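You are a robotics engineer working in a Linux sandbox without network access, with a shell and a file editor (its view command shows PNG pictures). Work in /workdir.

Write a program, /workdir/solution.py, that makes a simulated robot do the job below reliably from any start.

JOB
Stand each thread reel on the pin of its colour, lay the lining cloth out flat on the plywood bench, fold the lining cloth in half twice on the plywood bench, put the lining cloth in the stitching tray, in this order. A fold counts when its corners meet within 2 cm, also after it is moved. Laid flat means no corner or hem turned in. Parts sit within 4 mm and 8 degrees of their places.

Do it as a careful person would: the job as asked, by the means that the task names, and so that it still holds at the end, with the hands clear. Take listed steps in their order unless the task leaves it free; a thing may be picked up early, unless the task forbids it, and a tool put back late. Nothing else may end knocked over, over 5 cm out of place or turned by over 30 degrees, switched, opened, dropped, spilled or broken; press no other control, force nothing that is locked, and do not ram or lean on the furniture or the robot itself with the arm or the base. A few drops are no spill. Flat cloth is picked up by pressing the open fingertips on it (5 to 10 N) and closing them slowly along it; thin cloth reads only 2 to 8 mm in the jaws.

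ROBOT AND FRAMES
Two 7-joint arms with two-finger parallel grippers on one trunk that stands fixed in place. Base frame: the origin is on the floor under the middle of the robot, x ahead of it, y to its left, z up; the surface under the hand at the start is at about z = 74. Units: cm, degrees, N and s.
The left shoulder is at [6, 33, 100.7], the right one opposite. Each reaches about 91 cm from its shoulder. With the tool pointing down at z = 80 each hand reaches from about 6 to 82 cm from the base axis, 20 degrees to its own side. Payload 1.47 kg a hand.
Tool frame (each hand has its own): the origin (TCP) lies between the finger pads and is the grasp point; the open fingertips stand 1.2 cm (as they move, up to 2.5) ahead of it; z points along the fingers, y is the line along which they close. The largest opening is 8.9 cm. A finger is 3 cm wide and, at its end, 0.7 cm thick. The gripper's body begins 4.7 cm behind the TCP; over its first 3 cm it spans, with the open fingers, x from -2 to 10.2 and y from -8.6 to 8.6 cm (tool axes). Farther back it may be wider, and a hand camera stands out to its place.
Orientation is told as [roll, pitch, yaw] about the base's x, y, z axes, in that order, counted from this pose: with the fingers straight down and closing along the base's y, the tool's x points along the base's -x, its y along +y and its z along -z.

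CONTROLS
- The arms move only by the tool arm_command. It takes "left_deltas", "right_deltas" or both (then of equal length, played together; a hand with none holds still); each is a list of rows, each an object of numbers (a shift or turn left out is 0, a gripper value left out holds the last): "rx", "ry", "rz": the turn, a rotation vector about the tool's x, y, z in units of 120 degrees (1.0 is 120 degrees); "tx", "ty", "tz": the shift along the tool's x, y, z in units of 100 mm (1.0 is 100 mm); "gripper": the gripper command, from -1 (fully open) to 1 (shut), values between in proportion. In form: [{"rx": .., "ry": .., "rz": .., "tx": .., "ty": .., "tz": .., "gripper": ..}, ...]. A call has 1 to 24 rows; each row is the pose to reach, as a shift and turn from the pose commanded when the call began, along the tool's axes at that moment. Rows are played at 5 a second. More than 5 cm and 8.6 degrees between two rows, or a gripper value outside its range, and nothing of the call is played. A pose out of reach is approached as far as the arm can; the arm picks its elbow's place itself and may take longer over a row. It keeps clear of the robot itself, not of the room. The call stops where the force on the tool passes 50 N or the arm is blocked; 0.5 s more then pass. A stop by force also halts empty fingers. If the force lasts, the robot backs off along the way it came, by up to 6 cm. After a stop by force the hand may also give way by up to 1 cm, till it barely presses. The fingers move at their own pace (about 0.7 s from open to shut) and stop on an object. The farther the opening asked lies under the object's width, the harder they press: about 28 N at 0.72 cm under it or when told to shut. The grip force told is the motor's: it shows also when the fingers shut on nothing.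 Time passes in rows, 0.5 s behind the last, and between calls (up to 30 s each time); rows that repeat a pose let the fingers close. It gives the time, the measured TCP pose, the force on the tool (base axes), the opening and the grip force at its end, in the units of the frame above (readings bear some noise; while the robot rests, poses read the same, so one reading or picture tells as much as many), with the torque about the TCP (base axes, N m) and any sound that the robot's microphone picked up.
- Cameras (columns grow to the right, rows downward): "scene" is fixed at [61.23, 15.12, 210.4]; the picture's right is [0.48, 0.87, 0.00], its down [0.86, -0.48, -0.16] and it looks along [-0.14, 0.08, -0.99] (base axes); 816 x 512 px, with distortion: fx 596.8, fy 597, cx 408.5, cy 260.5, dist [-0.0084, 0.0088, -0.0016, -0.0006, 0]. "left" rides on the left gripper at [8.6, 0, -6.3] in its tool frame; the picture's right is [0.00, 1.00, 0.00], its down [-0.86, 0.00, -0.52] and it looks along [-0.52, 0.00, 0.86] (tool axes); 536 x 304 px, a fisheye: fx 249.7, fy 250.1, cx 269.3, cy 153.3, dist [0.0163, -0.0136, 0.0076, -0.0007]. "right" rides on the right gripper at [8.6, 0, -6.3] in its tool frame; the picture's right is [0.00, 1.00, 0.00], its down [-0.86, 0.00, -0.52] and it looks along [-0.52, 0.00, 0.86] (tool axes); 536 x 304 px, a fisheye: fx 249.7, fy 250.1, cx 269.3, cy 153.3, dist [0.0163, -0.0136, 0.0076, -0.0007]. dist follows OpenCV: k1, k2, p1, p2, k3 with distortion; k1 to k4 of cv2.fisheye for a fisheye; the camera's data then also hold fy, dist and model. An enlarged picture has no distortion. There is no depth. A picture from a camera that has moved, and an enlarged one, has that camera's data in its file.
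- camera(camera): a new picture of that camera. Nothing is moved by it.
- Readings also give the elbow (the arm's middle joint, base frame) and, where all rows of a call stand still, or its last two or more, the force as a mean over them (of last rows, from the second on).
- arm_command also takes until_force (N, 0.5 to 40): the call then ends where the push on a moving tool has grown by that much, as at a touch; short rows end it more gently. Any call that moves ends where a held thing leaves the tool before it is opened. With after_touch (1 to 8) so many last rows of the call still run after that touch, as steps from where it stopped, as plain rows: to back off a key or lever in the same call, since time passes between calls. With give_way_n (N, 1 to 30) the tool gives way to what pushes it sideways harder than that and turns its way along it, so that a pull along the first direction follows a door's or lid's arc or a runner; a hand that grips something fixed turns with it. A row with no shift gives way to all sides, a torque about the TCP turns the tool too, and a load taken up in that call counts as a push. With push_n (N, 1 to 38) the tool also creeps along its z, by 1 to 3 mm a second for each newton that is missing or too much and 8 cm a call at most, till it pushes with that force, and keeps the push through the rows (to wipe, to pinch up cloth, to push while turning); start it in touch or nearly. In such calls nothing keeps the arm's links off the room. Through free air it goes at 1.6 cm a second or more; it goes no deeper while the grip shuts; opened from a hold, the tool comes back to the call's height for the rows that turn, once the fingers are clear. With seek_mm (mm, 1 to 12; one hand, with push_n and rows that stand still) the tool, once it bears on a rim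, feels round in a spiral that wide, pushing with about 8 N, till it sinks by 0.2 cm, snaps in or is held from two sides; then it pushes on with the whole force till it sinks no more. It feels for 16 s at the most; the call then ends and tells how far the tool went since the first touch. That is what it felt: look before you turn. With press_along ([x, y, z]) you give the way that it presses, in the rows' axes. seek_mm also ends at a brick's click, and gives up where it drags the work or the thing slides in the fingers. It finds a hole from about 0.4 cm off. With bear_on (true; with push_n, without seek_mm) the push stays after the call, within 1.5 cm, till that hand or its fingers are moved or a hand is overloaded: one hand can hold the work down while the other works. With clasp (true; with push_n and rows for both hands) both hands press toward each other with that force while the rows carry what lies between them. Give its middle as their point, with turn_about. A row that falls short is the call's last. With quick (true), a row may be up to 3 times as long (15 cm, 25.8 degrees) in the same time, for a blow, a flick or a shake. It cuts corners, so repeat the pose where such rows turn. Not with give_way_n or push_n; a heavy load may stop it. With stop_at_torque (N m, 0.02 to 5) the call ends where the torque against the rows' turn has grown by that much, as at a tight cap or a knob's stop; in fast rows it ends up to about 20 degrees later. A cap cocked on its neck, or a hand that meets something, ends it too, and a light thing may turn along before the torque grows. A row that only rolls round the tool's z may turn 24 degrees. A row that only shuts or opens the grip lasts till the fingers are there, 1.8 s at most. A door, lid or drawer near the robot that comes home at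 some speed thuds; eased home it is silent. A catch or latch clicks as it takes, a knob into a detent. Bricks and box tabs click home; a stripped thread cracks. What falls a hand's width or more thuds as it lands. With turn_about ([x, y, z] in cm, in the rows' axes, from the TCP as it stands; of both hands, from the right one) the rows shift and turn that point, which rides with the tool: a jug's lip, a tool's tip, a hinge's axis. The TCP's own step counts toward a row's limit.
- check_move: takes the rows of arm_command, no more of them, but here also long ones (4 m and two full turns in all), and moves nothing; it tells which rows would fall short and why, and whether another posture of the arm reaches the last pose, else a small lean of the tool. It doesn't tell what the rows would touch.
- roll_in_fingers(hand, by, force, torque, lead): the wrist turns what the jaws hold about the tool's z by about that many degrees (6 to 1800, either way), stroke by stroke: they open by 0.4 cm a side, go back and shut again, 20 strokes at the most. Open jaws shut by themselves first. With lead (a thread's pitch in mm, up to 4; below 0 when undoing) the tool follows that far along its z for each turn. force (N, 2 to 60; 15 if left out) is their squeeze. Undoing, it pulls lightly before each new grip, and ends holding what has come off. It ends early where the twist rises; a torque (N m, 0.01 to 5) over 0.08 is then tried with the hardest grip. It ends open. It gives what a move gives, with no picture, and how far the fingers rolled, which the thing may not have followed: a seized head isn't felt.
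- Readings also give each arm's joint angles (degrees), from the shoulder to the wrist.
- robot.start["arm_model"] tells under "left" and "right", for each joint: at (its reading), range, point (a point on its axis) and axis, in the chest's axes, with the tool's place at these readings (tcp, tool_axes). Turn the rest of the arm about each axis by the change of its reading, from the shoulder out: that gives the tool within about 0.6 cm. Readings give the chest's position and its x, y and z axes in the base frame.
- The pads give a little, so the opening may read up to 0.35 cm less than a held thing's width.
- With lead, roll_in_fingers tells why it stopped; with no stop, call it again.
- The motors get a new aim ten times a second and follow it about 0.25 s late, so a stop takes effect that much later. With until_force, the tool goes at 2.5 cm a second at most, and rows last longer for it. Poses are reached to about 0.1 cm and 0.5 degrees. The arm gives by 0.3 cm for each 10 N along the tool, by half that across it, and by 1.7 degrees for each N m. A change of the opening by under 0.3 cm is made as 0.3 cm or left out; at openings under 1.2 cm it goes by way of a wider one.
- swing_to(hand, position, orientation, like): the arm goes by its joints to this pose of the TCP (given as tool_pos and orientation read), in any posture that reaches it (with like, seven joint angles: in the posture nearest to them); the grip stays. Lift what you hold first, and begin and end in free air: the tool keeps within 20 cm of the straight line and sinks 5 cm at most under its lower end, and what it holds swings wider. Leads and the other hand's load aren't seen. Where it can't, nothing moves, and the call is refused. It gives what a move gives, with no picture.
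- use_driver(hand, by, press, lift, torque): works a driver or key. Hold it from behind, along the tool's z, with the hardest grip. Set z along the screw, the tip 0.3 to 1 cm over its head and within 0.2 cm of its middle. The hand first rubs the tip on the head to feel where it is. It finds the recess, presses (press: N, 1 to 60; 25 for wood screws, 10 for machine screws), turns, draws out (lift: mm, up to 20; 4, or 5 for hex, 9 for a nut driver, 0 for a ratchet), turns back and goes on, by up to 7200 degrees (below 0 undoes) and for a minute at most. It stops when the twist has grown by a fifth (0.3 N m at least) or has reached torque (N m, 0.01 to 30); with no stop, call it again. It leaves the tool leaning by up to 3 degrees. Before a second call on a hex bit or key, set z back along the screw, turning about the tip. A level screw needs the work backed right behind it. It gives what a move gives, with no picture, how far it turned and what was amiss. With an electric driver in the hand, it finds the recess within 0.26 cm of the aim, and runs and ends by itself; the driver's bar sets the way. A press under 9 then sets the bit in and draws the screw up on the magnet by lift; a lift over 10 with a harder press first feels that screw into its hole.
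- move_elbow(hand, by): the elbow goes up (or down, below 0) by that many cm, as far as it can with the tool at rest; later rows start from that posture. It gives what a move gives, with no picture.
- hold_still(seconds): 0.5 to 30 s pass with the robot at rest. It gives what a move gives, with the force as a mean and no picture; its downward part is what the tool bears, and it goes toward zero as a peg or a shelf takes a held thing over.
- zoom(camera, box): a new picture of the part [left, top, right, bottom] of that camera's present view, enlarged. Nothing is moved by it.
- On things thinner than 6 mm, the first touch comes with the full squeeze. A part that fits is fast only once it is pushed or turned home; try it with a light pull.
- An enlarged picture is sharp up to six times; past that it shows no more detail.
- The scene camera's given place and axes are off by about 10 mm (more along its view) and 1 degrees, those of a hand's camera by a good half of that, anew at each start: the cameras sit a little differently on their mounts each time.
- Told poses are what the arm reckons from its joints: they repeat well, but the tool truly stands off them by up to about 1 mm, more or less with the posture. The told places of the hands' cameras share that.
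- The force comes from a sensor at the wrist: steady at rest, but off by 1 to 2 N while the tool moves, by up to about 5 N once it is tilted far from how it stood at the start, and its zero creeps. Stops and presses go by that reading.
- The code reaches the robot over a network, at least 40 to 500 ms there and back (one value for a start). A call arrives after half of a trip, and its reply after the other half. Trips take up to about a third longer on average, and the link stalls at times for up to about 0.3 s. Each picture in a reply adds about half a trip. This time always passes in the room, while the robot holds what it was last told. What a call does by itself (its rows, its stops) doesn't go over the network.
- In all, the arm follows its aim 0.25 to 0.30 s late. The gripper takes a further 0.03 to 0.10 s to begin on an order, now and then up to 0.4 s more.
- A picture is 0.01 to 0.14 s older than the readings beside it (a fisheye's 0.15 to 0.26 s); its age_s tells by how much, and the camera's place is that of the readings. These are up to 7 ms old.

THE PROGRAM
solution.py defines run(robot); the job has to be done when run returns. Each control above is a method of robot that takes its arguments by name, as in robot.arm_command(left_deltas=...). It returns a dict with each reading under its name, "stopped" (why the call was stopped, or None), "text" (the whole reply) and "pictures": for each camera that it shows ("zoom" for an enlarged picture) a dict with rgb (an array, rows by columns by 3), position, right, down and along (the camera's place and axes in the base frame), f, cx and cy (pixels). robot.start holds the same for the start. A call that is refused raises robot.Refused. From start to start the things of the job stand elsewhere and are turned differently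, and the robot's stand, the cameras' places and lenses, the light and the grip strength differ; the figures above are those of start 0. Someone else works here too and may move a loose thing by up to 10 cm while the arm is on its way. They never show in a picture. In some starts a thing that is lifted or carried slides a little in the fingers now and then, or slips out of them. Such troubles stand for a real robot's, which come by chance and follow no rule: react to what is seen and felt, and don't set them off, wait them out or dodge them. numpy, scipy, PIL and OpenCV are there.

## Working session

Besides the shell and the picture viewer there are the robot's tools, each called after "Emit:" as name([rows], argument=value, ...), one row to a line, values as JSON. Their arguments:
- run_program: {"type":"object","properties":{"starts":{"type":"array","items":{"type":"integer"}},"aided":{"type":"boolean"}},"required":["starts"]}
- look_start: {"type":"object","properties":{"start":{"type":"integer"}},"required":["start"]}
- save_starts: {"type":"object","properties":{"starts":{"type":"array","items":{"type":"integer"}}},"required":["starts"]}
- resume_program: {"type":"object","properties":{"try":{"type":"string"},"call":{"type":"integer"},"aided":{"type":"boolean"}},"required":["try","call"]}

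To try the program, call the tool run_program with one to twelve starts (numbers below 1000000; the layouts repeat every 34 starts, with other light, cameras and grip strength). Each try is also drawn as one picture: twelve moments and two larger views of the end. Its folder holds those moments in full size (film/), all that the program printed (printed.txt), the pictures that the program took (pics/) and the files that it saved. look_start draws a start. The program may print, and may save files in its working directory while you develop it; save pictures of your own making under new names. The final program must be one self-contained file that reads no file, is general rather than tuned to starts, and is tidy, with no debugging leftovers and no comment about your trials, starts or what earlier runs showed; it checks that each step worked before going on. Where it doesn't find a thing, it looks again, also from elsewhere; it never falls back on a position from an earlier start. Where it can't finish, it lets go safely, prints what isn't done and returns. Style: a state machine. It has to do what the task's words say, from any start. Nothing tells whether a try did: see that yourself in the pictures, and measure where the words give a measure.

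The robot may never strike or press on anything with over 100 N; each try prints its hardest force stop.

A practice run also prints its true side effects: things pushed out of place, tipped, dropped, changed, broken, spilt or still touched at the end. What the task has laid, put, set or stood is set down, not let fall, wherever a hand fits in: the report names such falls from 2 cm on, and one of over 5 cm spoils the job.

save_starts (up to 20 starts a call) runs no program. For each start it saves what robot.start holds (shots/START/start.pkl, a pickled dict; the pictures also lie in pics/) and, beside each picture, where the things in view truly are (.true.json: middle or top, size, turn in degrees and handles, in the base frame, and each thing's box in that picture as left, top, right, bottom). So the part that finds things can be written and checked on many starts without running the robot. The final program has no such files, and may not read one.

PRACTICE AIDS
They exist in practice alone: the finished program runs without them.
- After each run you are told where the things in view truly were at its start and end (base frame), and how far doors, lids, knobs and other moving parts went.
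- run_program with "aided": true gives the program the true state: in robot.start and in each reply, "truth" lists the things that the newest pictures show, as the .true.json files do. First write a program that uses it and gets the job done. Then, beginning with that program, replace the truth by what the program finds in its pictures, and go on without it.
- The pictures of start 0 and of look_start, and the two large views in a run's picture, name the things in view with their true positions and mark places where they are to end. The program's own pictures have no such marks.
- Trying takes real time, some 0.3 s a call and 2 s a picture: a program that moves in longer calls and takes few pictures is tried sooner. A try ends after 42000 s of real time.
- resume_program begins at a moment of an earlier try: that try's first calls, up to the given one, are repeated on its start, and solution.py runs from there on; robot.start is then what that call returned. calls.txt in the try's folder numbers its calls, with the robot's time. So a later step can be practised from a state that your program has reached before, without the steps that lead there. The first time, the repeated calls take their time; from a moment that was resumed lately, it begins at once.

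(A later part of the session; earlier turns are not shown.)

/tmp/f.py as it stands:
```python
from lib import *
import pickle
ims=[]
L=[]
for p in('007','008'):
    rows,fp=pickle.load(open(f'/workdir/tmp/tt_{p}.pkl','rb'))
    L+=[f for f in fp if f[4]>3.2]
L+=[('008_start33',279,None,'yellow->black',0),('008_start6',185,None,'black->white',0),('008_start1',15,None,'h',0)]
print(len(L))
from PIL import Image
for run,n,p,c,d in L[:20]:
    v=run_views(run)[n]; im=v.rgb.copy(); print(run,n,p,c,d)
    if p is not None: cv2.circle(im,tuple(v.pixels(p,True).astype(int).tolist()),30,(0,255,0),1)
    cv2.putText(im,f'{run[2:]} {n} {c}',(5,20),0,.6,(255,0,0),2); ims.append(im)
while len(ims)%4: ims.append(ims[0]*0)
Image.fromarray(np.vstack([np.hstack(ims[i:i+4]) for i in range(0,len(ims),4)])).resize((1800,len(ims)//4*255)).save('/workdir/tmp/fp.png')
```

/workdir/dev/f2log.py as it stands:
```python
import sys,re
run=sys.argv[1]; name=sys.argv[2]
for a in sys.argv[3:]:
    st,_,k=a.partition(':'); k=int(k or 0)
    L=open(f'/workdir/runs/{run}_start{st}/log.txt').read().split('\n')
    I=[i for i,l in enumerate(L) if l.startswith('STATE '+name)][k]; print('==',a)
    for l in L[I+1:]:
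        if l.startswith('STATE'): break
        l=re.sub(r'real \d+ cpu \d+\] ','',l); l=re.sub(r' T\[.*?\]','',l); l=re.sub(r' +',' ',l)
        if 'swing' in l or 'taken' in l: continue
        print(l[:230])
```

```bash
cd /workdir; for f in zlib z1 z3 z5 z7 z9 z10; do echo "#### $f"; cat exp/$f.py; done | cut -c1-240; grep -n "def fold_over" -B42 -A25 old/src_036/h_cloth.py | cut -c1-200
```

```text
#### zlib

from PIL import Image
_shots=[]
def snap(j,hand,tag=''):
    r=j.body.call('camera',camera=hand)['pictures'][hand]['rgb']
    im=np.ascontiguousarray(r[70:304,118:418]); cv2.putText(im,tag,(4,16),0,.5,(255,255,0),1); _shots.append(im)
def snap_scene(j,tag=''):
    c=j.cloth.rim; v=j.place.look_closer(at(c[::5,None]+4*spokes(8),74.)); r=v.picture['rgb']; s=min(300/r.shape[1],234/r.shape[0])
    im=np.zeros((234,300,3),np.uint8); r=cv2.resize(r,None,fx=s,fy=s,interpolation=cv2.INTER_AREA)[:234,:300]; im[:r.shape[0],:r.shape[1]]=r
    cv2.putText(im,tag,(4,16),0,.5,(255,255,0),1); _shots.append(im)
def sheet(n=4):
    s=_shots+[0*_shots[0]]*(-len(_shots)%n)
    Image.fromarray(np.vstack([np.hstack(s[k:k+n]) for k in range(0,len(s),n)])).save('sheet.png')
def spread_now(j):
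    C=CT(j); return f'{length(C[:,None]-C).max():.1f}'
_p0=Job.pinch
def _p1(self,grips):
    _p0(self,grips)
    for h in grips: zsnap(self,h,f'{h} w{self.body.opening(h)}')
    note(self,'pinched')
Job.pinch=_p1
_r0=Job.release
def _r1(self,down,opened,opening):
    
    note(self,'down')
    _r0(self,down,opened,opening)
Job.release=_r1
def zsnap(j,hand,tag=''):
    r=j.body.call('zoom',camera=hand,box=[188,150,348,275])['pictures']['zoom']['rgb']
    im=cv2.resize(r,(300,234),interpolation=cv2.INTER_AREA)[::-1,::-1]; im=np.ascontiguousarray(np.clip(255*(im/255.)**.7,0,255).astype(np.uint8)); cv2.putText(im,tag,(4,226),0,.5,(255,255,0),1); _shots.append(im)
def wrench(b,h): return np.r_[b.force(h),b.readings[h+'_wrist_torque']]
def share(b,h,pinch,zero):
    W=wrench(b,h)-zero; s=at(pinch.sweep,0.); w=b.opening(h); ax=np.cross(s,UP)
    lever=(100*W[3:]@ax-tip_ahead(w)*(W[:3]@s))/max(W[2],1)
    return f'w{w} F{W[2]:.0f} in{50+50*lever/(w/2+.35):.0f}%'
def note(j,tag):
    C=CT(j); log('NOTE',tag,'S',spread_now(j),' '.join(','.join(f'{v:.1f}' for v in c) for c in C))
_apart=apart
def apart(a,b): return _apart(a,b)+1.0
#### z1

from PIL import Image
_shots=[]
def snap(j,hand,tag=''):
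    r=j.body.call('camera',camera=hand)['pictures'][hand]['rgb']
    im=np.ascontiguousarray(r[70:304,118:418]); cv2.putText(im,tag,(4,16),0,.5,(255,255,0),1); _shots.append(im)
def snap_scene(j,tag=''):
    c=j.cloth.rim; v=j.place.look_closer(at(c[::5,None]+4*spokes(8),74.))
    im=cv2.resize(v.picture['rgb'],(300,234),interpolation=cv2.INTER_AREA); cv2.putText(im,tag,(4,16),0,.5,(255,255,0),1); _shots.append(im)
def sheet(n=4):
    s=_shots+[0*_shots[0]]*(-len(_shots)%n)
    Image.fromarray(np.vstack([np.hstack(s[k:k+n]) for k in range(0,len(s),n)])).save('sheet.png')
def slow_pinch(self,grips):
    aims, heights = self.press(grips, {hand: pinch.opening for hand, (pinch, _) in grips.items()})
    (hand,(pinch,turn)),=grips.items()
    ops=[pinch.opening,*np.linspace(pinch.opening,0.,12),0.,0.]
    tr=[(pinch.pose(turn,o,heights[hand] if o>.3 else BENCH_Z+.2),o) for o in ops]
    for a,b in((0,2),(2,5),(5,7),(7,9),(9,11),(11,15)):
        self.body.play({hand:tr[a:b]},aims); aims={hand:tr[b-1][0]}
        snap(self,hand,f'w{self.body.opening(hand)}')
    self.holding=dict(grips)
def experiment(name,j):
    j.folds=1; j.enter(j.look_at_cloth)
    Job.pinch=slow_pinch
    rel=Job.release
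    def r2(self,down,opened,opening):
        snap(self,next(iter(down)),'down'); rel(self,down,opened,opening)
    Job.release=r2
    j.enter(j.fold_over); j.enter(j.look_at_cloth); snap_scene(j); sheet()
#### z3
def zsnap(j,hand,tag=''):
    r=j.body.call('zoom',camera=hand,box=[188,150,348,275])['pictures']['zoom']['rgb']
    im=cv2.resize(r,(300,234),interpolation=cv2.INTER_AREA)[::-1,::-1]; im=np.ascontiguousarray(np.clip(255*(im/255.)**.7,0,255).astype(np.uint8)); cv2.putText(im,tag,(4,226),0,.5,(255,255,0),1); _shots.append(im)
def slow_pinch(self,grips):
    aims, heights = self.press(grips, {hand: pinch.opening for hand, (pinch, _) in grips.items()})
    tr={hand:[(pinch.pose(turn,o,heights[hand] if o>.3 else BENCH_Z+.2),o) for o in [pinch.opening,*np.linspace(pinch.opening,0.,12),0.,0.]] for hand,(pinch,turn) in grips.items()}
    near=min(grips,key=lambda h:grips[h][0].spot[0])
    for a,b in((0,2),(2,6),(6,8),(8,9),(9,10),(10,11),(11,15)):
        self.body.play({h:t[a:b] for h,t in tr.items()},aims); aims={h:t[b-1][0] for h,t in tr.items()}
        zsnap(self,near,f'w{self.body.opening(near)} F{self.body.force(near)[2]}')
    self.holding=dict(grips)
    self.body.move({h:p.touching(at(p.tips,78.)) for h,p in aims.items()},speed=6.); zsnap(self,near,'up')
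def experiment(name,j):
    j.folds=1; j.enter(j.look_at_cloth)
    Job.pinch=slow_pinch
    C=j.cloth.corners; k=int(np.argmin(side_middles(C)[:,1]))
    j.take(j.over_routes(C,k,False)); sheet(4)
#### z5
def slow_pinch(self,grips):
    b=self.body; zero={h:b.wrench(h) for h in grips}
    aims, heights = self.press(grips, {hand: pinch.opening for hand, (pinch, _) in grips.items()})
    tr={hand:[(pinch.pose(turn,o,heights[hand] if o>.3 else BENCH_Z+.2),o) for o in [pinch.opening,*np.linspace(pinch.opening,0.,12),0.,0.]] for hand,(pinch,turn) in grips.items()}
    near=min(grips,key=lambda h:grips[h][0].spot[0]); o={h:[] for h in grips}
    for a,c in((0,2),(2,6),(6,8),(8,10),(10,15)):
        b.check(b.play({h:t[a:c] for h,t in tr.items()},aims)); aims={h:t[c-1][0] for h,t in tr.items()}
        for h in grips:
            W=b.wrench(h)-zero[h]; s=_share(replace(grips[h][0],opening=b.opening(h)),W); o[h].append(f'w{b.opening(h)} a{s*W[2]:.0f} s{(1-s)*W[2]:.0f} f{W[:2]@grips[h][0].sweep:.0f}')
        if a>1: zsnap(self,near,o[near][-1])
    for h in grips: log('NOTE',h,*o[h],sep='|')
    self.holding=dict(grips); note(self,'pinched')
def experiment(name,j):
    P.update(Q); j.folds=1; j.enter(j.look_at_cloth); Job.pinch=slow_pinch
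    j.enter(j.fold_over); n=j.enter(j.look_at_cloth); note(j,'F2'); snap_scene(j,spread_now(j)); sheet(5)
#### z7
def try_pinch(j,pinch,tag,hand='right',lift=4.,tilt=0):
    b=j.body
    def onward(p,t): yield 0.,[]
    o=j.pinch_options(hand,[pinch],way(180.),onward,0); routes=j.cloth_routes({hand:o})
    r=routes[0]; p,t=r.note; t=t.leaning(tilt*way(0.))
    if not b.pose(hand).pos[2]<TRAVEL_Z+1 or length(b.pose(hand).pos[:2]-p.spot)>15: j.approach(routes)
    else: b.move({hand:r.keys[1].raised(7.),'open':{hand:p.opening}})
    C0=CT(j); _p0(j,{hand:(p,t)}); w=b.opening(hand); C1=CT(j)
    b.move({hand:b.pose(hand).raised(lift),'wait':.2},speed=6.); zsnap2(j,hand,f'{tag} w{w}')
    log('NOTE',tag,'w',w,'dy',(C1-C0)[:,1].round(1),'up dy',(CT(j)-C0)[:,1].round(1),'dx',(CT(j)-C0)[:,0].round(1))
    b.move({hand:b.pose(hand).raised(1.-lift)},speed=6.); j.spread({hand:(p,t)}); log('NOTE after',(CT(j)-C0)[:,:2].round(1).tolist())
def zsnap2(j,hand,tag=''):
    r=j.body.call('zoom',camera=hand,box=[148,110,388,297])['pictures']['zoom']['rgb']
    im=cv2.resize(r,(300,234),interpolation=cv2.INTER_AREA)[::-1,::-1]; im=np.ascontiguousarray(np.clip(255*(im/255.)**.7,0,255).astype(np.uint8)); cv2.putText(im,tag,(4,226),0,.5,(255,255,0),1); _shots.append(im)
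def experiment(name,j):
    j.folds=1; j.enter(j.look_at_cloth); note(j,'start')
    for k,(f,op,ins) in enumerate(Q['tests']):
        C=CT(j)[:,:2]; a,c=C[[0,3]].mean(0),C[[1,2]].mean(0); u=unit(a-c)
        spot=(a+c)/2+(k-1)*4*u-ins*across(u)
        try: try_pinch(j,Pinch(spot,u,op,f,False,True),f'F{f} o{op} i{ins}')
        except Setback as e: log('NOTE',e); break
    sheet(4)
#### z9
def experiment(name,j):
    j.folds=1; j.enter(j.look_at_cloth); b=j.body; first=True
    for f,ins,tilt,dy,rows in Q['tests']:
        C=CT(j)[:,:2]; a,c=C[[0,3]].mean(0),C[[1,2]].mean(0); u=unit(a-c); n=-across(u); m=(a+c)/2+dy*u
        ps={'right':Pinch(m+ins*n,u,8.,f,False,True),'left':Pinch(m+19.6*n,u,8.,25.,False,True)}
        if first:
            routes=j.cloth_routes({h:j.pinch_options(h,[p],n if h=='left' else -n,lambda p,t:[(0.,[])],0 if h=='right' else 28) for h,p in ps.items()})
            j.approach(routes); turns={r.hand:r.note[1] for r in routes}; first=False
        grips={h:(ps[h],turns[h].leaning(tilt*n*(h=='right'))) for h in ps}
        b.move({**{h:p.pose(t,8.,BENCH_Z+3.5) for h,(p,t) in grips.items()},'open':dict.fromkeys(ps,8.)})
        z0=b.wrench('right'); aims,heights=j.press(grips,dict.fromkeys(ps,8.)); C0=CT(j); last=8.; o=[]
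        for stages in ((6.,4.,2.5,1.3),(8.,)):
          for w in stages:
            tr={h:[(p.pose(t,v,heights[h]),v) for v in [last,*np.linspace(last,w,round(1+rows*abs(last-w)))]] for h,(p,t) in grips.items()}
            b.check(b.play(tr,aims)); aims={h:t[-1][0] for h,t in tr.items()}; last=w; d=(CT(j)-C0)[:,:2]@u
            o.append(f'w{b.opening("right"):.1f} F{b.force("right")[2]-z0[2]:.0f} t{d[2]-d[3]:.1f} b{d[1]-d[0]:.1f}')
        log('NOTE',(f,ins,tilt,rows),*o,sep='|'); b.move({h:b.pose(h).raised(3.5) for h in ps})
    snap_scene(j); sheet(1)
#### z10
def zsnap2(j,hand,tag='',box=[148,110,388,297]):
    r=j.body.call('zoom',camera=hand,box=box)['pictures']['zoom']['rgb']
    im=cv2.resize(r,(300,234),interpolation=cv2.INTER_AREA)[::-1,::-1]; im=np.ascontiguousarray(np.clip(255*(im/255.)**.7,0,255).astype(np.uint8)); cv2.putText(im,tag,(4,226),0,.5,(255,255,0),1); _shots.append(im)
def experiment(name,j):
    j.folds=1; j.enter(j.look_at_cloth); b=j.body; h='right'
    C=CT(j)[:,:2]; a,c=C[[0,3]].mean(0),C[[1,2]].mean(0); u=unit(a-c); n=-across(u); m=(a+c)/2; w0=Q['steps'][0][1]
    ps={'right':Pinch(m+Q['ins']*n,u,w0),'left':Pinch(m+19.6*n,u,w0)}
    routes=j.cloth_routes({g:j.pinch_options(g,[p],n if g=='left' else -n,lambda p,t:[(0.,[])],0 if g=='right' else 28) for g,p in ps.items()})
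    j.approach(routes); T={r.hand:r.note[1] for r in routes}
    def poses(z,w): return {g:ps[g].pose(T[g],w,BENCH_Z+(z if g==h else max(z,Q['far']))) for g in ps}
    b.move(poses(1.,w0)); C0=CT(j); aims=None; lz,lw=Q['steps'][0][:2]
    for z,w,rows in Q['steps']:
        S=list(zip(np.linspace(lz,z,rows+1)[1:],np.linspace(lw,w,rows+1)[1:])); lz,lw=z,w
        r=b.play({g:[(poses(*s)[g],s[1]) for s in S] for g in ps},aims); aims=poses(z,w); d=(CT(j)-C0)[:,:2]@u
        s=f'z{z} w{b.opening(h):.1f} F{b.force(h)[2]:.0f} t{d[2]-d[3]:.1f} b{d[1]-d[0]:.1f}'
        log('NOTE',s,cloth_truth(b)['top_z'],r['time_s'],*[f'{g} w{b.opening(g)} F{b.force(g)[2]:.0f} tip{b.pose(g).pos[2]-tip_ahead(b.opening(g))-74:.2f}' for g in ps])
        if w<w0: zsnap2(j,h,s)
    b.move({g:b.pose(g).raised(6.) for g in ps},speed=6.); zsnap2(j,h,'up'); d=(CT(j)-C0)[:,:2]@u; log('NOTE up',d)
    sheet(4)
421-        choices.sort(key=lambda choice: choice[0])
422-        for foresight, (_, pinches, frame, back, half, draped) in itertools.product((True, False), choices):
423-            if not foresight or self.over_routes(frame.place(rectangle(-half, half)), 1, True):
424-                routes = self.hang_routes(pinches, frame, back, half, draped)
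425-                if routes:
426-                    return routes
427-        return []
428-
429-    def fold_hanging(self):
430-        """The first fold: hung up by the ends of its middle line, the cloth falls into halves."""
431-        routes = self.first_fold_routes()
432-        self.tries["pinches"] += 1
433-        if not routes or self.tries["pinches"] > 3:
434-            self.tries["pinches"] = 0
435-            return self.lift_cloth
436-        if not self.take(routes):
437-            self.spread({route.hand: route.note for route in routes})
438-            return self.look_at_cloth
439-        self.folds, self.tries["pinches"] = 1, 0
440-        self.trail_down(routes, 10.0)
441-        self.release(*legs(routes, -3, -1), 3.5)
442-        return self.look_at_cloth
443-
444-    def over_routes(self, corners, k, foresight):
445-        """Routes for a hand to take the middle of a strip's end and lay it on the other end; with
446-        foresight only if the cloth can then be dragged into the tray."""
447-        pinch, far = Pinch.at_side(corners, k, OVER_DEPTH, 0.17), across(unit(corners[k - 2] - corners[k - 1]))
448-        goal = side_middles(corners)[k - 2] - (OVER_DEPTH - 0.7) * far
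449-        ahead = unit(goal - pinch.spot)
450-
451-        def onward(_, turn):
452-            end = turn.turned(wrap(bearing(far) - bearing(pinch.sweep)), turn.pos)
453-            opened = end.touching(at(goal, BENCH_Z + 0.7), 3.0)
454-            yield 0.0, [turn.touching(at(pinch.spot + 0.5 * ahead, BENCH_Z + 2.5)), turn.touching(at(pinch.spot + 8.0 * ahead, BENCH_Z + 10.0)),
455-                        end.touching(at(goal - 12.0 * ahead, BENCH_Z + 10.0)), end.touching(at(goal - 2.3 * ahead, BENCH_Z + 3.5)),
456-                        end.touching(at(goal, BENCH_Z + 0.7)), opened, opened.at_height(TRAVEL_Z)]
457-
458-        folded = np.array([side_middles(corners)[k - 1], side_middles(corners)[k - 3], corners[k - 2], corners[k - 1]])
459-        if foresight and not self.drag_routes(folded, 0):
460-            return []
461-        return cheapest(self.cloth_routes({hand: self.pinch_options(hand, [pinch], way(0.0), onward, 16)}) for hand in HANDS)
462-
463:    def fold_over(self):
464-        """The second fold: the end nearer to the tray is laid on the other, so that the fold faces the tray."""
465-        corners, sides = self.cloth.corners, self.cloth.sides
466-        short = int(np.argmin(sides[:2] + sides[2:]))
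467-        ends = sorted((short, short + 2), key=lambda k: length(side_middles(corners)[k] - self.place.tray.centre))
468-        routes = next(filter(None, (self.over_routes(corners, k, foresight) for foresight in (True, False) for k in ends)), None)
469-        if not routes:
470-            return self.lift_cloth
471-        if not self.take(routes):
472-            raise Setback("the lining cloth is not in the fingers")
473-        self.folds, self.crease = 2, -routes[0].note[0].sweep
474-        up, *over, down, opened, _ = legs(routes, 2)
475-        self.body.move({**up, "speed": 6.0}, *over, speed=12.0)
476-        self.body.move(down, until_force=TOUCH)
477-        self.release(down, opened, 3.0)
478-        return self.look_at_cloth
479-
480-    # Putting it away.
481-
482-    def entries(self, spot, forward):
483-        """For the tray's sides: how much a drag from a spot has to turn to come in there, the way out
484-        over that side, the point outside it to come by, and the side's number; the least turn first."""
485-        tray, found = self.place.tray, []
486-        for quarter in range(4):
487-            back = way(tray.yaw + 90 * quarter)
488-            gate = tray.place(TRAY_BAY) + (BAY_TO_OUTSIDE[quarter] + 5.5) * back
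```

```bash
cd /workdir; python dev/f2log.py 055 drag_to_tray 2 10; python dev/f2log.py 055 fold_again 10 6; cat exp/z8.py exp/z11.py | cut -c1-220;  for r in 036 037 038 039 040 041 042 043 044 045 046 047 048 049 050 051 052 053 054; do echo $r $(grep -E "NOTE|PINCH" runs/${r}_*/log.txt | sed -E 's/spot \[[^]]*\]//; s/ +/ /g' | cut -c1-100 | tail -3 | tr '\n' ';'); done
```

```text
== 2
 #197 [463.6s arm_c R [46.8 -6.8 83.01] h10 l[ 0. -0.] w5.96 F[0.1 0.8 0.5]
 C 34.0,6.2,74.1 33.8,7.2,75.1 33.5,7.0,74.5 34.4,6.5,74.1 0.25 76.5
 #198 [467.2s arm_c {'until_force': 15.0} R [46.71 -6.87 77.91] h10 l[-0. 0.] w5.96 F[-0.1 0.1 0.3]
 C 34.0,6.2,74.1 33.8,7.2,75.1 33.5,7.0,74.5 34.4,6.5,74.1 0.25 76.5
 #199 [468.5s arm_c R [46.75 -6.72 76.29] h10 l[1. 0.] w5.99 F[-0.9 0.1 4.8]
 C 34.0,6.2,74.1 33.8,7.2,75.1 33.5,7.0,74.5 34.4,6.5,74.1 0.25 76.6
 #200 [469.4s arm_c R [46.72 -6.57 76.17] h10 l[1. 1.] w6.1 F[-1.9 1.4 7.9]
 C 34.0,6.2,74.1 33.8,7.2,75.1 33.5,7.0,74.5 34.4,6.5,74.1 0.25 76.6
 #201 [472.6s arm_c R [46.21 -3.86 77.21] h10 l[0. 0.] w0.3 F[0. 0.4 0.7]
 C 33.9,6.2,74.1 33.9,7.4,74.9 33.4,7.3,74.4 34.4,6.9,74.1 0.22 78.0
 PINCH right spot [46.21 -3.91] in 100 ridge False open 6.0 F 12.0 h10 lean [0. 0.] -> w 0.3
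 #202 [478.2s arm_c R [ 55.91 -22.23 85.9 ] h31 l[ 16. -26.] w0.3 F[-0.2 0.3 0.2]
 C 41.6,-19.2,74.1 43.1,-19.8,75.7 41.9,-19.2,75.1 41.8,-18.2,74.1 0.19 86.4
 #203 [480.9s arm_c R [ 64.7 -36.64 81.43] h31 l[ 16. -26.] w0.3 F[0. 0.6 0.6]
 C 48.9,-32.7,74.7 50.6,-33.9,75.7 49.3,-33.1,75.5 49.0,-31.8,74.7 0.22 82.0
 #204 [483.2s arm_c {'until_force': 15.0} R [ 64.7 -36.09 78.27] h31 l[ 16. -26.] w0.3 F[0.1 0.9 7.8]
 C 48.9,-32.7,74.7 50.4,-33.8,75.7 49.3,-33.0,75.6 49.0,-31.7,74.7 0.23 79.2
 #205 [485.3s arm_c R [ 65.45 -38.17 78.23] h31 l[ 15. -26.] w5.0 F[-0.3 0.9 3. ]
 C 49.1,-32.8,74.7 50.6,-34.1,75.7 49.4,-33.2,75.5 49.2,-31.9,74.7 0.24 79.6
 #206 [487.5s arm_c R [ 65.65 -38.11 90.87] h31 l[ 16. -26.] w4.96 F[-0.3 0. 0.4]
 C 49.1,-32.8,74.7 50.6,-34.1,75.7 49.4,-33.2,75.5 49.2,-31.8,74.7 0.25 79.3
== 10
 #180 [420.1s arm_c R [42.29 -5.77 83.06] h-3 l[-0. 0.] w6.01 F[0.1 0.1 0.2]
 C 34.3,12.5,74.1 35.1,13.8,74.1 34.9,15.0,74.4 35.8,14.9,74.9 0.26 76.2
 #181 [422.9s arm_c {'until_force': 15.0} R [42.34 -5.77 77.95] h-2 l[-0. -0.] w6.01 F[ 0.2 0. -0.2]
 C 34.3,12.5,74.1 35.1,13.8,74.1 34.9,15.0,74.4 35.8,14.9,74.9 0.26 76.2
 #182 [424.3s arm_c R [42.39 -5.68 76.24] h-2 l[0. 0.] w6.04 F[-0.1 0.1 4.8]
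 C 34.3,12.5,74.1 35.1,13.8,74.1 34.9,15.0,74.4 35.8,14.9,74.8 0.26 76.2
 #183 [425.4s arm_c R [42.45 -5.47 76.13] h-2 l[0. 1.] w6.11 F[-1.5 1.3 7.3]
 C 34.3,12.5,74.1 35.1,13.8,74.1 34.9,15.0,74.4 35.8,14.9,74.9 0.26 76.2
 #184 [428.6s arm_c R [42.42 -2.8 77.13] h-2 l[0. 0.] w0.28 F[ 0.5 -0.8 1.6]
 C 34.5,12.7,74.1 35.4,14.0,74.2 35.2,15.2,74.5 36.4,14.1,74.8 0.22 78.5
 PINCH right spot [42.43 -2.76] in 88 ridge False open 6.0 F 12.0 h-2 lean [ 0. -0.] -> w 0.28
 #185 [434.2s arm_c R [ 48.75 -26.28 84.27] h19 l[ 10. -28.] w0.28 F[-0.3 -0.1 -2. ]
 C 36.5,-17.4,74.1 36.8,-16.4,74.1 36.3,-15.1,74.5 37.9,-16.1,75.4 0.19 85.1
 #186 [436.2s arm_c R [ 52.04 -35.89 81.53] h19 l[ 10. -28.] w0.28 F[-0.3 0.1 -1.7]
 C 39.0,-25.7,74.7 39.3,-24.9,74.7 38.9,-23.9,74.9 40.5,-25.4,75.4 0.2 82.3
 #187 [438.6s arm_c {'until_force': 15.0} R [ 51.99 -35.36 77.67] h19 l[ 10. -29.] w0.31 F[-0.8 0.3 1. ]
 C 39.1,-26.2,74.7 39.4,-25.4,74.8 39.0,-24.4,74.9 40.6,-25.9,75.4 0.21 79.9
 #188 [440.8s arm_c R [ 52.8 -37.64 78.7 ] h19 l[ 10. -28.] w4.99 F[-0.3 0.1 -1.7]
 C 39.1,-26.2,74.7 39.4,-25.3,74.7 39.0,-24.4,74.9 40.6,-25.9,75.4 0.23 79.1
 #189 [443.1s arm_c R [ 52.61 -37.53 91.03] h19 l[ 10. -28.] w4.99 F[-0.3 -0.1 -2. ]
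 C 39.1,-26.1,74.7 39.4,-25.3,74.7 39.0,-24.4,75.0 40.5,-25.8,75.4 0.25 78.3
== 10
 #165 [380.1s arm_c L [50.73 11.5 82.99] h-0 l[-16. 0.] w8.0 F[ 0.6 -0.5 -0.3] R [34.14 11.84 82.66] h180 l[ 7. -0.] w8.0 F[ 0.3 -0.3 -0.1]
 C 34.0,-9.9,74.2 34.2,-10.3,74.1 34.3,33.2,74.5 34.1,32.8,74.8 0.51 75.1
 #166 [383.1s arm_c {'until_force': 15.0} L [50.72 11.59 77.7 ] h-1 l[-16. 0.] w8.0 F[ 0.2 0.1 -0.4] R [34.23 11.64 77.49] h180 l[ 7. -0.] w8.0 F[ 0.2 -0.3 -0.2]
 C 34.0,-9.9,74.2 34.2,-10.3,74.1 34.3,33.2,74.5 34.1,32.8,74.8 0.51 75.1
 #167 [384.6s arm_c L [50.8 11.52 75.93] h-1 l[-16. -0.] w8.03 F[-0.3 0.6 3.3] R [34.29 11.71 75.76] h180 l[7. 0.] w8.03 F[-0.5 -0.2 2.8]
 C 34.0,-9.9,74.2 34.2,-10.3,74.1 34.4,33.2,74.5 34.1,32.8,74.8 0.51 75.1
 #168 [385.6s arm_c L [50.81 11.47 75.88] h-0 l[-16. 0.] w8.12 F[-1.2 0.9 7.6] R [34.35 11.79 75.66] h180 l[ 7. -0.] w8.21 F[-1.6 -2.4 11.1]
 C 34.0,-9.8,74.2 34.1,-10.2,74.1 34.4,33.2,74.5 34.1,32.8,74.8 0.51 75.1
 #169 [391.4s arm_c L [51.03 11.55 77.55] h-0 l[-16. 0.] w0.25 F[-0.2 0.7 2.4] R [34.24 11.64 77.31] h180 l[7. 0.] w0.31 F[ 1.3 -0.4 -0.4]
 C 33.8,-6.1,74.2 33.9,-6.4,74.1 35.3,30.5,74.5 35.1,29.7,74.8 0.43 78.2
 PINCH right spot [34.44 11.64] in 90 ridge True open 8.0 F 18.0 h180 lean [ 7. -0.] -> w 0.31
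 PINCH left spot [50.32 11.55] in 90 ridge True open 8.0 F 12.0 h-0 lean [-16. 0.] -> w 0.25
 TRAIL hands 2 dir -90 run 29 right [34.01 -4.44 74.8 ] h180 l[ 7. 10.] left [49.89 -4.54 75.03] h-0 l[-16. 10.]
 #170 [395.8s arm_c L [50.68 23.91 96.18] h-0 l[-16. 0.] w0.25 F[-0.4 -0.4 -0.5] R [33.82 24.01 96.06] h180 l[7. 0.] w0.31 F[ 1.1 -0.3 -0.4]
 C 34.0,23.8,75.8 34.4,24.3,75.2 34.1,24.3,74.2 35.3,25.7,74.5 0.07 96.8
 #171 [399.9s arm_c L [50.65 3.11 80.3 ] h-0 l[-16. 10.] w0.25 F[-0.3 -0.2 -0.8] R [33.84 3.11 80.19] h180 l[ 7. 10.] w0.31 F[1. 0.1 0.2]
 C 33.9,19.1,74.1 34.7,20.5,74.1 34.2,21.4,74.4 35.6,22.2,74.6 0.23 80.9
 #172 [404.1s arm_c {'until_force': 15.0} L [50.67 -4.95 77.91] h-0 l[-16. 10.] w0.28 F[-0.9 3.4 11.3] R [33.8 -4.75 77.42] h180 l[ 7. 11.] w0.43 F[1. 1.1 5. ]
 C 34.6,12.7,74.1 35.4,14.0,74.1 35.2,15.2,74.4 36.3,15.2,74.8 0.24 78.6
 #173 [406.3s arm_c L [50.35 -5.94 77.04] h-1 l[-16. 10.] w3.47 F[-0.1 1. 1. ] R [33.67 -5.92 77.23] h180 l[ 7. 10.] w3.47 F[ 0.5 -0.1 0. ]
 C 34.3,12.5,74.1 35.1,13.8,74.1 34.9,15.0,74.4 35.8,14.9,74.9 0.26 77.0
 #174 [408.5s arm_c L [50.61 -6. 90.94] h-0 l[-16. 10.] w3.47 F[ 0.3 -0.3 -1.7] R [33.66 -5.88 90.99] h180 l[ 7. 10.] w3.47 F[ 0.7 -0.1 -0.2]
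 C 34.3,12.5,74.1 35.1,13.8,74.1 34.9,15.0,74.4 35.8,14.9,74.9 0.26 76.2
== 6
 #159 [338.4s arm_c L [49.98 7.5 82.7 ] h-1 l[-7. 0.] w7.99 F[0.4 0. 0. ] R [30.63 7.83 82.67] h180 l[7. 0.] w7.96 F[-0.1 0.1 0.1]
 #160 [341.3s arm_c {'until_force': 15.0} L [49.83 7.64 77.51] h-1 l[-7. -1.] w7.99 F[0.5 0.1 0.2] R [30.71 7.71 77.54] h180 l[ 7. -0.] w7.96 F[-0.2 0.1 -0.2]
 #161 [342.7s arm_c L [49.98 7.58 75.8 ] h0 l[-7. -0.] w8.02 F[-0.8 0.7 4. ] R [30.83 7.84 75.85] h180 l[7. 0.] w7.99 F[-0.1 0.1 4.5]
 #162 [343.7s arm_c L [49.99 7.55 75.76] h-0 l[-7. 0.] w8.13 F[-1.6 0.6 8.5] R [30.84 7.82 75.78] h180 l[7. 0.] w8.13 F[-0.8 -1.8 10.5]
 #163 [353.3s arm_c L [50.03 7.62 77.29] h-0 l[-7. 0.] w0.31 F[0.2 0.1 0. ] R [30.62 7.8 77.35] h180 l[7. 0.] w0.31 F[-0.3 0.5 0. ]
 PINCH right spot [30.93 7.75] in 90 ridge True open 8.0 F 14.0 h180 lean [ 7. -0.] -> w 0.31
 PINCH left spot [49.7 7.64] in 90 ridge True open 8.0 F 12.0 h-0 lean [-7. 0.] -> w 0.31
 TRAIL hands 2 dir -90 run 25 right [28.58 -4.85 74.8 ] h180 l[ 7. 10.] left [47.34 -4.96 74.92] h-0 l[-7. 20.]
 #164 [357.5s arm_c L [47.72 20.33 93.01] h-0 l[-7. 0.] w0.31 F[ 0.5 0. -0.2] R [28.47 20.49 92.9 ] h180 l[7. 0.] w0.31 F[ 0. 0. -0.5]
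 #165 [361.1s arm_c L [47.76 2.18 80.02] h-0 l[-7. 20.] w0.31 F[-0.1 0.1 -0.4] R [28.41 2.55 80.13] h180 l[ 7. 10.] w0.31 F[ 0.2 0.3 -0.2]
 #166 [365.3s arm_c {'until_force': 15.0} L [47.61 -5.7 77.11] h-0 l[-7. 20.] w0.31 F[ 0.2 0.2 -0.2] R [28.37 -4.8 77.71] h180 l[ 7. 11.] w0.44 F[-0.2 2.9 8.5]
 #167 [367.5s arm_c L [47.63 -6.8 77.82] h-0 l[-7. 20.] w3.47 F[ 0. 0. -0.1] R [28.13 -6.68 76.95] h180 l[7. 9.] w3.47 F[-0.4 0.1 0.2]
 #168 [369.7s arm_c L [47.71 -6.77 90.96] h-0 l[-7. 20.] w3.47 F[ 0.1 0. -0.9] R [28.22 -6.25 91.05] h180 l[ 7. 10.] w3.43 F[0.2 0.1 0.2]
def zsnap2(j,hand,tag='',box=[148,110,388,297]):
    r=j.body.call('zoom',camera=hand,box=box)['pictures']['zoom']['rgb']
    im=cv2.resize(r,(300,234),interpolation=cv2.INTER_AREA)[::-1,::-1]; im=np.ascontiguousarray(np.clip(255*(im/255.)**.7,0,255).astype(np.uint8)); cv2.putText(im,tag,(4,226),0,.5,(255,255,0),1); _shots.append(im)
K=dict(f=(30.,30.),op=8.,ins=(1.2,2.),tilt=(0,28),wrel=3.5,shift=0.)
def hang2(j):
    b=j.body; corners,sides=j.cloth.corners,j.cloth.sides
    k=int(np.argmax(sides[:2]+sides[2:])); crease=side_middles(corners)[k::2]; crease=crease[np.argsort(crease[:,0])]
    half,lie=np.array([length(crease[1]-crease[0])/2,sides[k::2].mean()/4]),bearing(crease[1]-crease[0])
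    pinches=[Pinch(e+i*unit(crease.mean(0)-e),across(way(lie)),K['op'],f,False,True,0.,t) for e,i,f,t in zip(crease,K['ins'],K['f'],K['tilt'])]
    back=across(way(lie)); frame=Frame(crease.mean(0)+(K['shift']-half[1])*back,lie)
    routes=j.hang_routes(pinches,frame,back,half,False); assert routes
    near=min(routes,key=lambda r:r.note[0].spot[0]).hand
    j.approach(routes); C0=CT(j); _p0(j,{r.hand:r.note for r in routes}); log('NOTE dy',(CT(j)-C0)[:,1].round(1),(CT(j)-C0)[:,0].round(1)); zsnap2(j,near,f'w{b.opening(near)}')
    *hung,touch,drag,low,down,opened,_=legs(routes,2)
    b.move(*hung,{'wait':1.},speed=14.); note(j,'hung'); zsnap2(j,near,'hung',[118,60,418,294])
    b.move(touch,drag,low,speed=10.); b.move(down,until_force=TOUCH); j.release(down,opened,K['wrel'])
    j.folds=2; j.crease=-back
def experiment(name,j):
    K.update(Q); P.update({k:v for k,v in Q.items() if k in P}); j.folds=1; j.enter(j.look_at_cloth); note(j,'start')
    hang2(j); n=j.enter(j.look_at_cloth); note(j,'F2'); snap_scene(j,spread_now(j))
    if QD and n==j.drag_to_tray and float(spread_now(j))<3:
        P.update(QD); j.enter(n); j.enter(j.look_at_cloth); note(j,'D'); snap_scene(j,spread_now(j))
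    sheet(5)
K.update(f=(16.,12.),op=7.,shift=5.,w1=3.2,zup=.7,rate=.7,tail=(2.4,1.2,0.,0.))
def _p0(j,grips):
    b=j.body; aims,heights=j.press(grips,{h:p.opening for h,(p,_) in grips.items()}); tr={}
    for h,(p,t) in grips.items():
        S=[(w,heights[h]) for w in np.linspace(p.opening,K['w1'],1+round((p.opening-K['w1'])/K['rate']))]+[(w,BENCH_Z+K['zup']) for w in K['tail']]
        tr[h]=[(p.pose(t,w,z),w) for w,z in S]
    j.holding=dict(grips); b.check(b.play(tr,aims)); log('NOTE w',[b.opening(h) for h in grips])
def zsnap2(j,hand,tag='',box=[148,110,388,297]):
    r=j.body.call('zoom',camera=hand,box=box)['pictures']['zoom']['rgb']
    im=cv2.resize(r,(300,234),interpolation=cv2.INTER_AREA)[::-1,::-1]; im=np.ascontiguousarray(np.clip(255*(im/255.)**.7,0,255).astype(np.uint8)); cv2.putText(im,tag,(4,226),0,.5,(255,255,0),1); _shots.append(im)
K=dict(depth=6.5,w1=0.,zup=.5,tail=(0.,0.,0.),rate=.7)
def rel(j,tag):
    C=CT(j)[:,:2]; u=unit(np.array(cloth_truth(j.body)['centre'][:2])-C.mean(0)); R=(C-C.mean(0))
    log('NOTE',tag,'S',spread_now(j),(R@Frame(np.zeros(2),bearing(u)-45).axes.T).round(1).tolist(),CT(j)[:,2],C.mean(0).round(1))
def pinch2(j,grips):
    b=j.body; aims,heights=j.press(grips,{h:p.opening for h,(p,_) in grips.items()}); tr={}
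    for h,(p,t) in grips.items():
        S=[(w,heights[h]) for w in np.linspace(p.opening,K['w1'],1+round((p.opening-K['w1'])/K['rate']))]+[(w,BENCH_Z+K['zup']) for w in K['tail']]
        tr[h]=[(p.pose(t,w,z),w) for w,z in S]
    j.holding=dict(grips); b.check(b.play(tr,aims)); rel(j,f'w{b.opening(h)}'); zsnap2(j,h,f'w{b.opening(h)}')
def _r2(self,down,opened,opening):
    rel(self,'down'); zsnap2(self,next(iter(down)),'down'); _r0(self,down,opened,opening)
def experiment(name,j):
    global DRAG_DEPTH
    K.update(Q); P.update({k:v for k,v in Q.items() if k in P and k!='depth'}); DRAG_DEPTH=K['depth']; j.folds=2; j.crease=np.array([0.,-1.]); n=j.enter(j.look_at_cloth); rel(j,'start')
    Job.pinch=pinch2; Job.release=_r2
    j.enter(n); j.enter(j.look_at_cloth); rel(j,'D'); snap_scene(j,spread_now(j)); sheet(3)
036
037
038 PINCH right in 90 ridge False open 5.5 F 15.0 h180 lean [16. 0.] -> w 0.19; PINCH left in 90 ridge False open 5.5 F 15.0 h0 lean [0. 0.] -> w 0.19;
039
040 NOTE {'ostep': 0.08, 'oforce': 25.0}; for h in grips: log('NOTE',h,np.round(grips[h][1].lean),*o[h],sep=' | ');
041 NOTE | right | [-0. -0.] | w5.76 F18 in100% | w2.72 F19 in93% | w1.41 F17 in70% | w0.26 F2 in123%;NOTE | left | [-7. -0.] | w5.76 F22 in38% | w3.01 F20 in34% | w1.15 F17 in154% | w0.19 F0 in439%;NOTE z [78.6 79. ];
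042 PINCH right in 90 ridge False cant -1.8 open 5.5 F 15.0 h180 lean [7. 0.] -> w 0.26; PINCH left in 90 ridge False cant 1.1 open 5.5 F 15.0 h0 lean [0. 0.] -> w 0.26;NOTE F2 S 24.6 36.9,27.9,74.1 50.4,7.3,74.6 37.6,23.3,74.4 36.6,27.1,74.1;
043 NOTE pinched S 37.5 37.5,28.6,74.1 39.3,-8.7,74.1 39.8,-8.8,74.1 37.4,28.1,74.1;NOTE down S 19.5 37.5,28.6,74.1 49.3,13.1,75.2 39.6,20.0,74.8 37.4,28.1,74.1;NOTE F2 S 19.6 37.5,28.6,74.1 49.3,13.0,75.2 37.7,28.7,75.3 37.4,28.1,74.1;
044 NOTE pinched S 36.3 37.0,28.2,74.1 38.8,-8.1,74.2 37.4,-4.7,74.3 36.9,27.8,74.1;NOTE down S 24.7 37.0,28.2,74.1 52.5,9.1,76.7 37.4,25.7,74.6 36.9,27.8,74.1;NOTE F2 S 23.4 37.0,28.2,74.1 52.9,11.5,76.9 37.5,29.1,76.3 36.9,27.8,74.1;
045 NOTE pinched S 36.0 37.1,28.1,74.1 38.7,-7.9,74.2 37.5,-4.8,74.3 37.0,27.7,74.1;NOTE down S 25.4 37.1,28.1,74.1 52.1,7.6,74.1 37.6,25.7,74.6 37.0,27.7,74.1;NOTE F2 S 25.1 37.1,28.1,74.1 52.0,7.9,74.1 37.8,28.1,76.5 37.0,27.7,74.1;
046 NOTE up S 31.9 36.9,28.1,74.1 47.7,-1.9,74.1 37.4,3.3,84.1 36.8,27.7,74.1;NOTE down S 17.2 36.9,28.1,74.1 47.1,14.3,75.8 37.5,25.7,74.7 36.8,27.7,74.1;NOTE F2 S 17.0 36.9,28.1,74.1 47.0,14.9,75.4 38.0,29.3,75.8 36.8,27.6,74.1;
047 PINCH right in 90 ridge True open 6.0 F 14.0 h180 lean [0. 0.] -> w 0.29;NOTE F14.0 o6.0 i1.2 w 0.29 dy [-2.2 -0.2 -0.3 -3. ] up dy [-3.9 -0.4 -0.5 -5.3] dx [-1.9 0. 0. -0.8;NOTE after [[-2.3, -2.3], [0.0, -0.4], [0.1, -0.7], [-1.0, -1.8]];
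048 NOTE start S 37.9 37.5,29.1,74.1 37.3,-8.7,74.1 37.4,-8.8,74.1 37.4,28.7,74.1;
049 NOTE hung S 4.0 39.5,25.9,74.1 40.3,24.7,74.1 38.3,26.6,75.7 38.1,27.4,76.0;NOTE down S 3.1 39.1,17.5,74.2 39.6,17.4,74.1 37.7,15.0,74.1 37.9,15.5,74.1;NOTE F2 S 3.1 39.1,17.4,74.2 39.6,17.4,74.1 37.7,15.0,74.1 37.9,15.5,74.1;
050 NOTE|(30.0, 1.2, 0, 1.4)|w6.1 F9 t6.0 b4.5|w4.3 F15 t6.5 b4.3|w2.8 F22 t6.5 b4.3|w1.2 F27 t6.4 b4.3|; log('NOTE',(f,ins,tilt,rows),*o,sep='|'); b.move({h:b.pose(h).raised(3.5) for h in ps});
051 NOTE z-1.0 w8.2 F19 t0.2 b0.2 74.7 503.4 9.3;NOTE z-1.0 w6.9 F20 t1.5 b1.4 75.6 504.9 6.9;NOTE z-1.0 w6.1 F19 t2.1 b2.1 76.1 506.3 5.7;
052 NOTE z-0.6 w0.4 F12 t7.7 b5.5 77.4 512.9 right w0.38 F12 tip0.30 left w0.38 F12 tip0.25;NOTE z0.2 w0.3 F3 t8.4 b5.5 77.5 514.0 right w0.35 F3 tip0.30 left w0.35 F0 tip0.35;NOTE up [-4.7 5.1 6.2 -6.71];
053 NOTE hung S 3.2 39.1,25.7,74.1 40.0,24.4,74.1 39.2,24.7,74.2 39.1,27.4,74.8;NOTE down S 1.4 39.3,17.5,74.1 39.9,17.4,74.1 39.0,16.3,74.1 39.3,16.8,74.3;NOTE F2 S 1.4 39.4,17.5,74.2 39.9,17.4,74.1 39.0,16.3,74.1 39.3,16.8,74.3;
054 NOTE w0.61 S 1.3 [[-0.5, -0.0], [-0.4, 0.5], [0.6, -0.4], [0.2, -0.1]] [74.2 74.1 74.1 74.3] [39.4 1;NOTE down S 1.2 [[-0.3, 0.0], [-0.3, 0.4], [0.6, -0.4], [-0.0, -0.0]] [74.7 74.7 74.7 74.9] [ 42.8 -;NOTE D S 1.2 [[-0.3, 0.0], [-0.3, 0.4], [0.6, -0.4], [0.0, -0.1]] [74.7 74.7 74.7 74.9] [ 42.8 -30.8;
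```

```bash
cd /workdir/dev; python lk.py 055 9#73 9#86 9#105 9#116 9#134 9#146 9#225 9#236 5#83 5#107 5#125 5#138 5#157 5#170 3#80 3#98 3#109 3#127 3#145 3#176 12#80 12#98 12#116 12#134 size=260 cols=6; cd ..; python dev/f2log.py 055 lift_cloth 9:4 | tail -12; python dev/f2log.py 055 lay_cloth 9:4
```

```text
 C 66.0,29.2,74.1 35.5,27.3,74.2 36.8,-15.7,74.7 68.5,-14.0,74.1 0.91 75.7
 #153 [368.2s arm_c L [63.64 27.62 76.39] h0 l[ 7. -0.] w5.61 F[-1.4 -0.3 6.5] R [34.32 26.18 76.46] h2 l[ 7. -0.] w5.61 F[-0.9 -1. 7.4]
 C 66.0,29.2,74.1 35.5,27.3,74.2 36.8,-15.7,74.7 68.5,-14.0,74.1 0.91 75.7
 #154 [372.1s arm_c L [63.47 25.03 76.74] h1 l[7. 0.] w0.2 F[-0.7 0.9 0.2] R [34.37 23.37 76.8 ] h2 l[7. 0.] w0.24 F[0.3 0.3 0.4]
 C 65.8,25.1,74.2 33.9,23.4,75.2 36.9,-15.1,74.6 68.4,-13.5,74.1 0.85 76.2
 PINCH right spot [34.64 23.35] in -88 ridge False open 5.5 F 10.0 h2 lean [7. 0.] -> w 0.24
 PINCH left spot [63.82 25.03] in -89 ridge False open 5.5 F 10.0 h1 lean [7. 0.] -> w 0.2
 #155 [376.9s arm_c L [ 54.44 20.66 124.57] h90 l[ 6. -1.] w0.2 F[ 0.3 -0.3 -0.9] R [ 53.75 -8.01 124.64] h90 l[16. 8.] w0.2 F[-0.1 0.1 -0.9]
 C 54.7,22.5,121.7 54.1,-8.6,123.1 61.1,-5.0,83.3 55.9,22.1,82.0 0.08 124.1
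 #156 [378.8s arm_c {'until_force': 2.5} L [ 54.51 21.87 124.53] h90 l[ 6. -1.] w0.2 F[-0.2 -0.5 -0.3] R [ 53.68 -9.22 124.73] h90 l[16. 8.] w0.2 F[ 0. 0.8 -0.5]
 stopped in row 1 (right hand): the force on the tool changed by as much as was asked; the commanded pose now lies on the row's line, as far along as the tool got
 C 54.7,23.7,121.7 54.1,-9.8,123.1 61.8,-7.2,83.9 54.8,22.6,82.0 0.08 124.2
== 9:4
 TRAIL hands 2 dir 180 run 51 right [26. -8.45 76.5 ] h90 l[0. 0.] left [26. 21.45 76.83] h90 l[-12. 7.]
 #157 [382.4s arm_c L [ 75.73 21.43 118.68] h90 l[35. -1.] w0.2 F[-0.9 0.6 -0.8] R [ 75.67 -8.96 118.78] h90 l[40. 14.] w0.2 F[ 0. -0.1 -0.7]
 C 77.4,23.3,116.3 76.7,-9.4,117.4 86.2,-1.9,79.4 78.9,22.7,76.9 0.12 118.5
 #158 [387.4s arm_c L [30.53 21.01 80.53] h90 l[-12. 7.] w0.2 F[0.3 0.3 0.1] R [29.95 -8.25 80.44] h90 l[-0. 0.] w0.2 F[-0.1 -0.2 -0.3]
 C 29.9,23.2,78.0 29.9,-9.0,78.9 68.8,-6.5,76.3 69.5,23.8,74.1 0.85 79.8
 #159 [390.1s arm_c {'until_force': 15.0} L [26.55 21.09 79.23] h90 l[-12. 7.] w0.2 F[0.5 0.3 0.1] R [26.04 -8.48 78.91] h90 l[-0. 0.] w0.2 F[ 0. 0. -0.6]
 C 26.0,23.3,76.8 26.0,-9.3,77.4 65.5,-6.7,74.6 65.8,23.9,74.1 0.85 78.4
 #160 [392.5s arm_c L [26.53 21.19 79.21] h90 l[-12. 7.] w6.01 F[0.3 0.3 0. ] R [26.06 -8.47 78.94] h90 l[0. 0.] w6.05 F[-0.2 -0.2 -0.4]
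 C 23.9,23.3,72.3 25.2,-8.2,77.3 65.5,-6.7,74.5 65.8,23.9,74.1 0.88 77.8
 #161 [394.2s arm_c L [24.21 21.13 91.02] h90 l[-12. 7.] w6.01 F[0.3 0.2 0.2] R [23.74 -8.35 91.04] h90 l[ 0. -0.] w6.05 F[-0.5 -0.4 0.2]
 C 23.8,23.3,72.3 25.1,-8.2,77.3 65.5,-6.7,74.5 65.8,23.9,74.1 0.88 77.8
```

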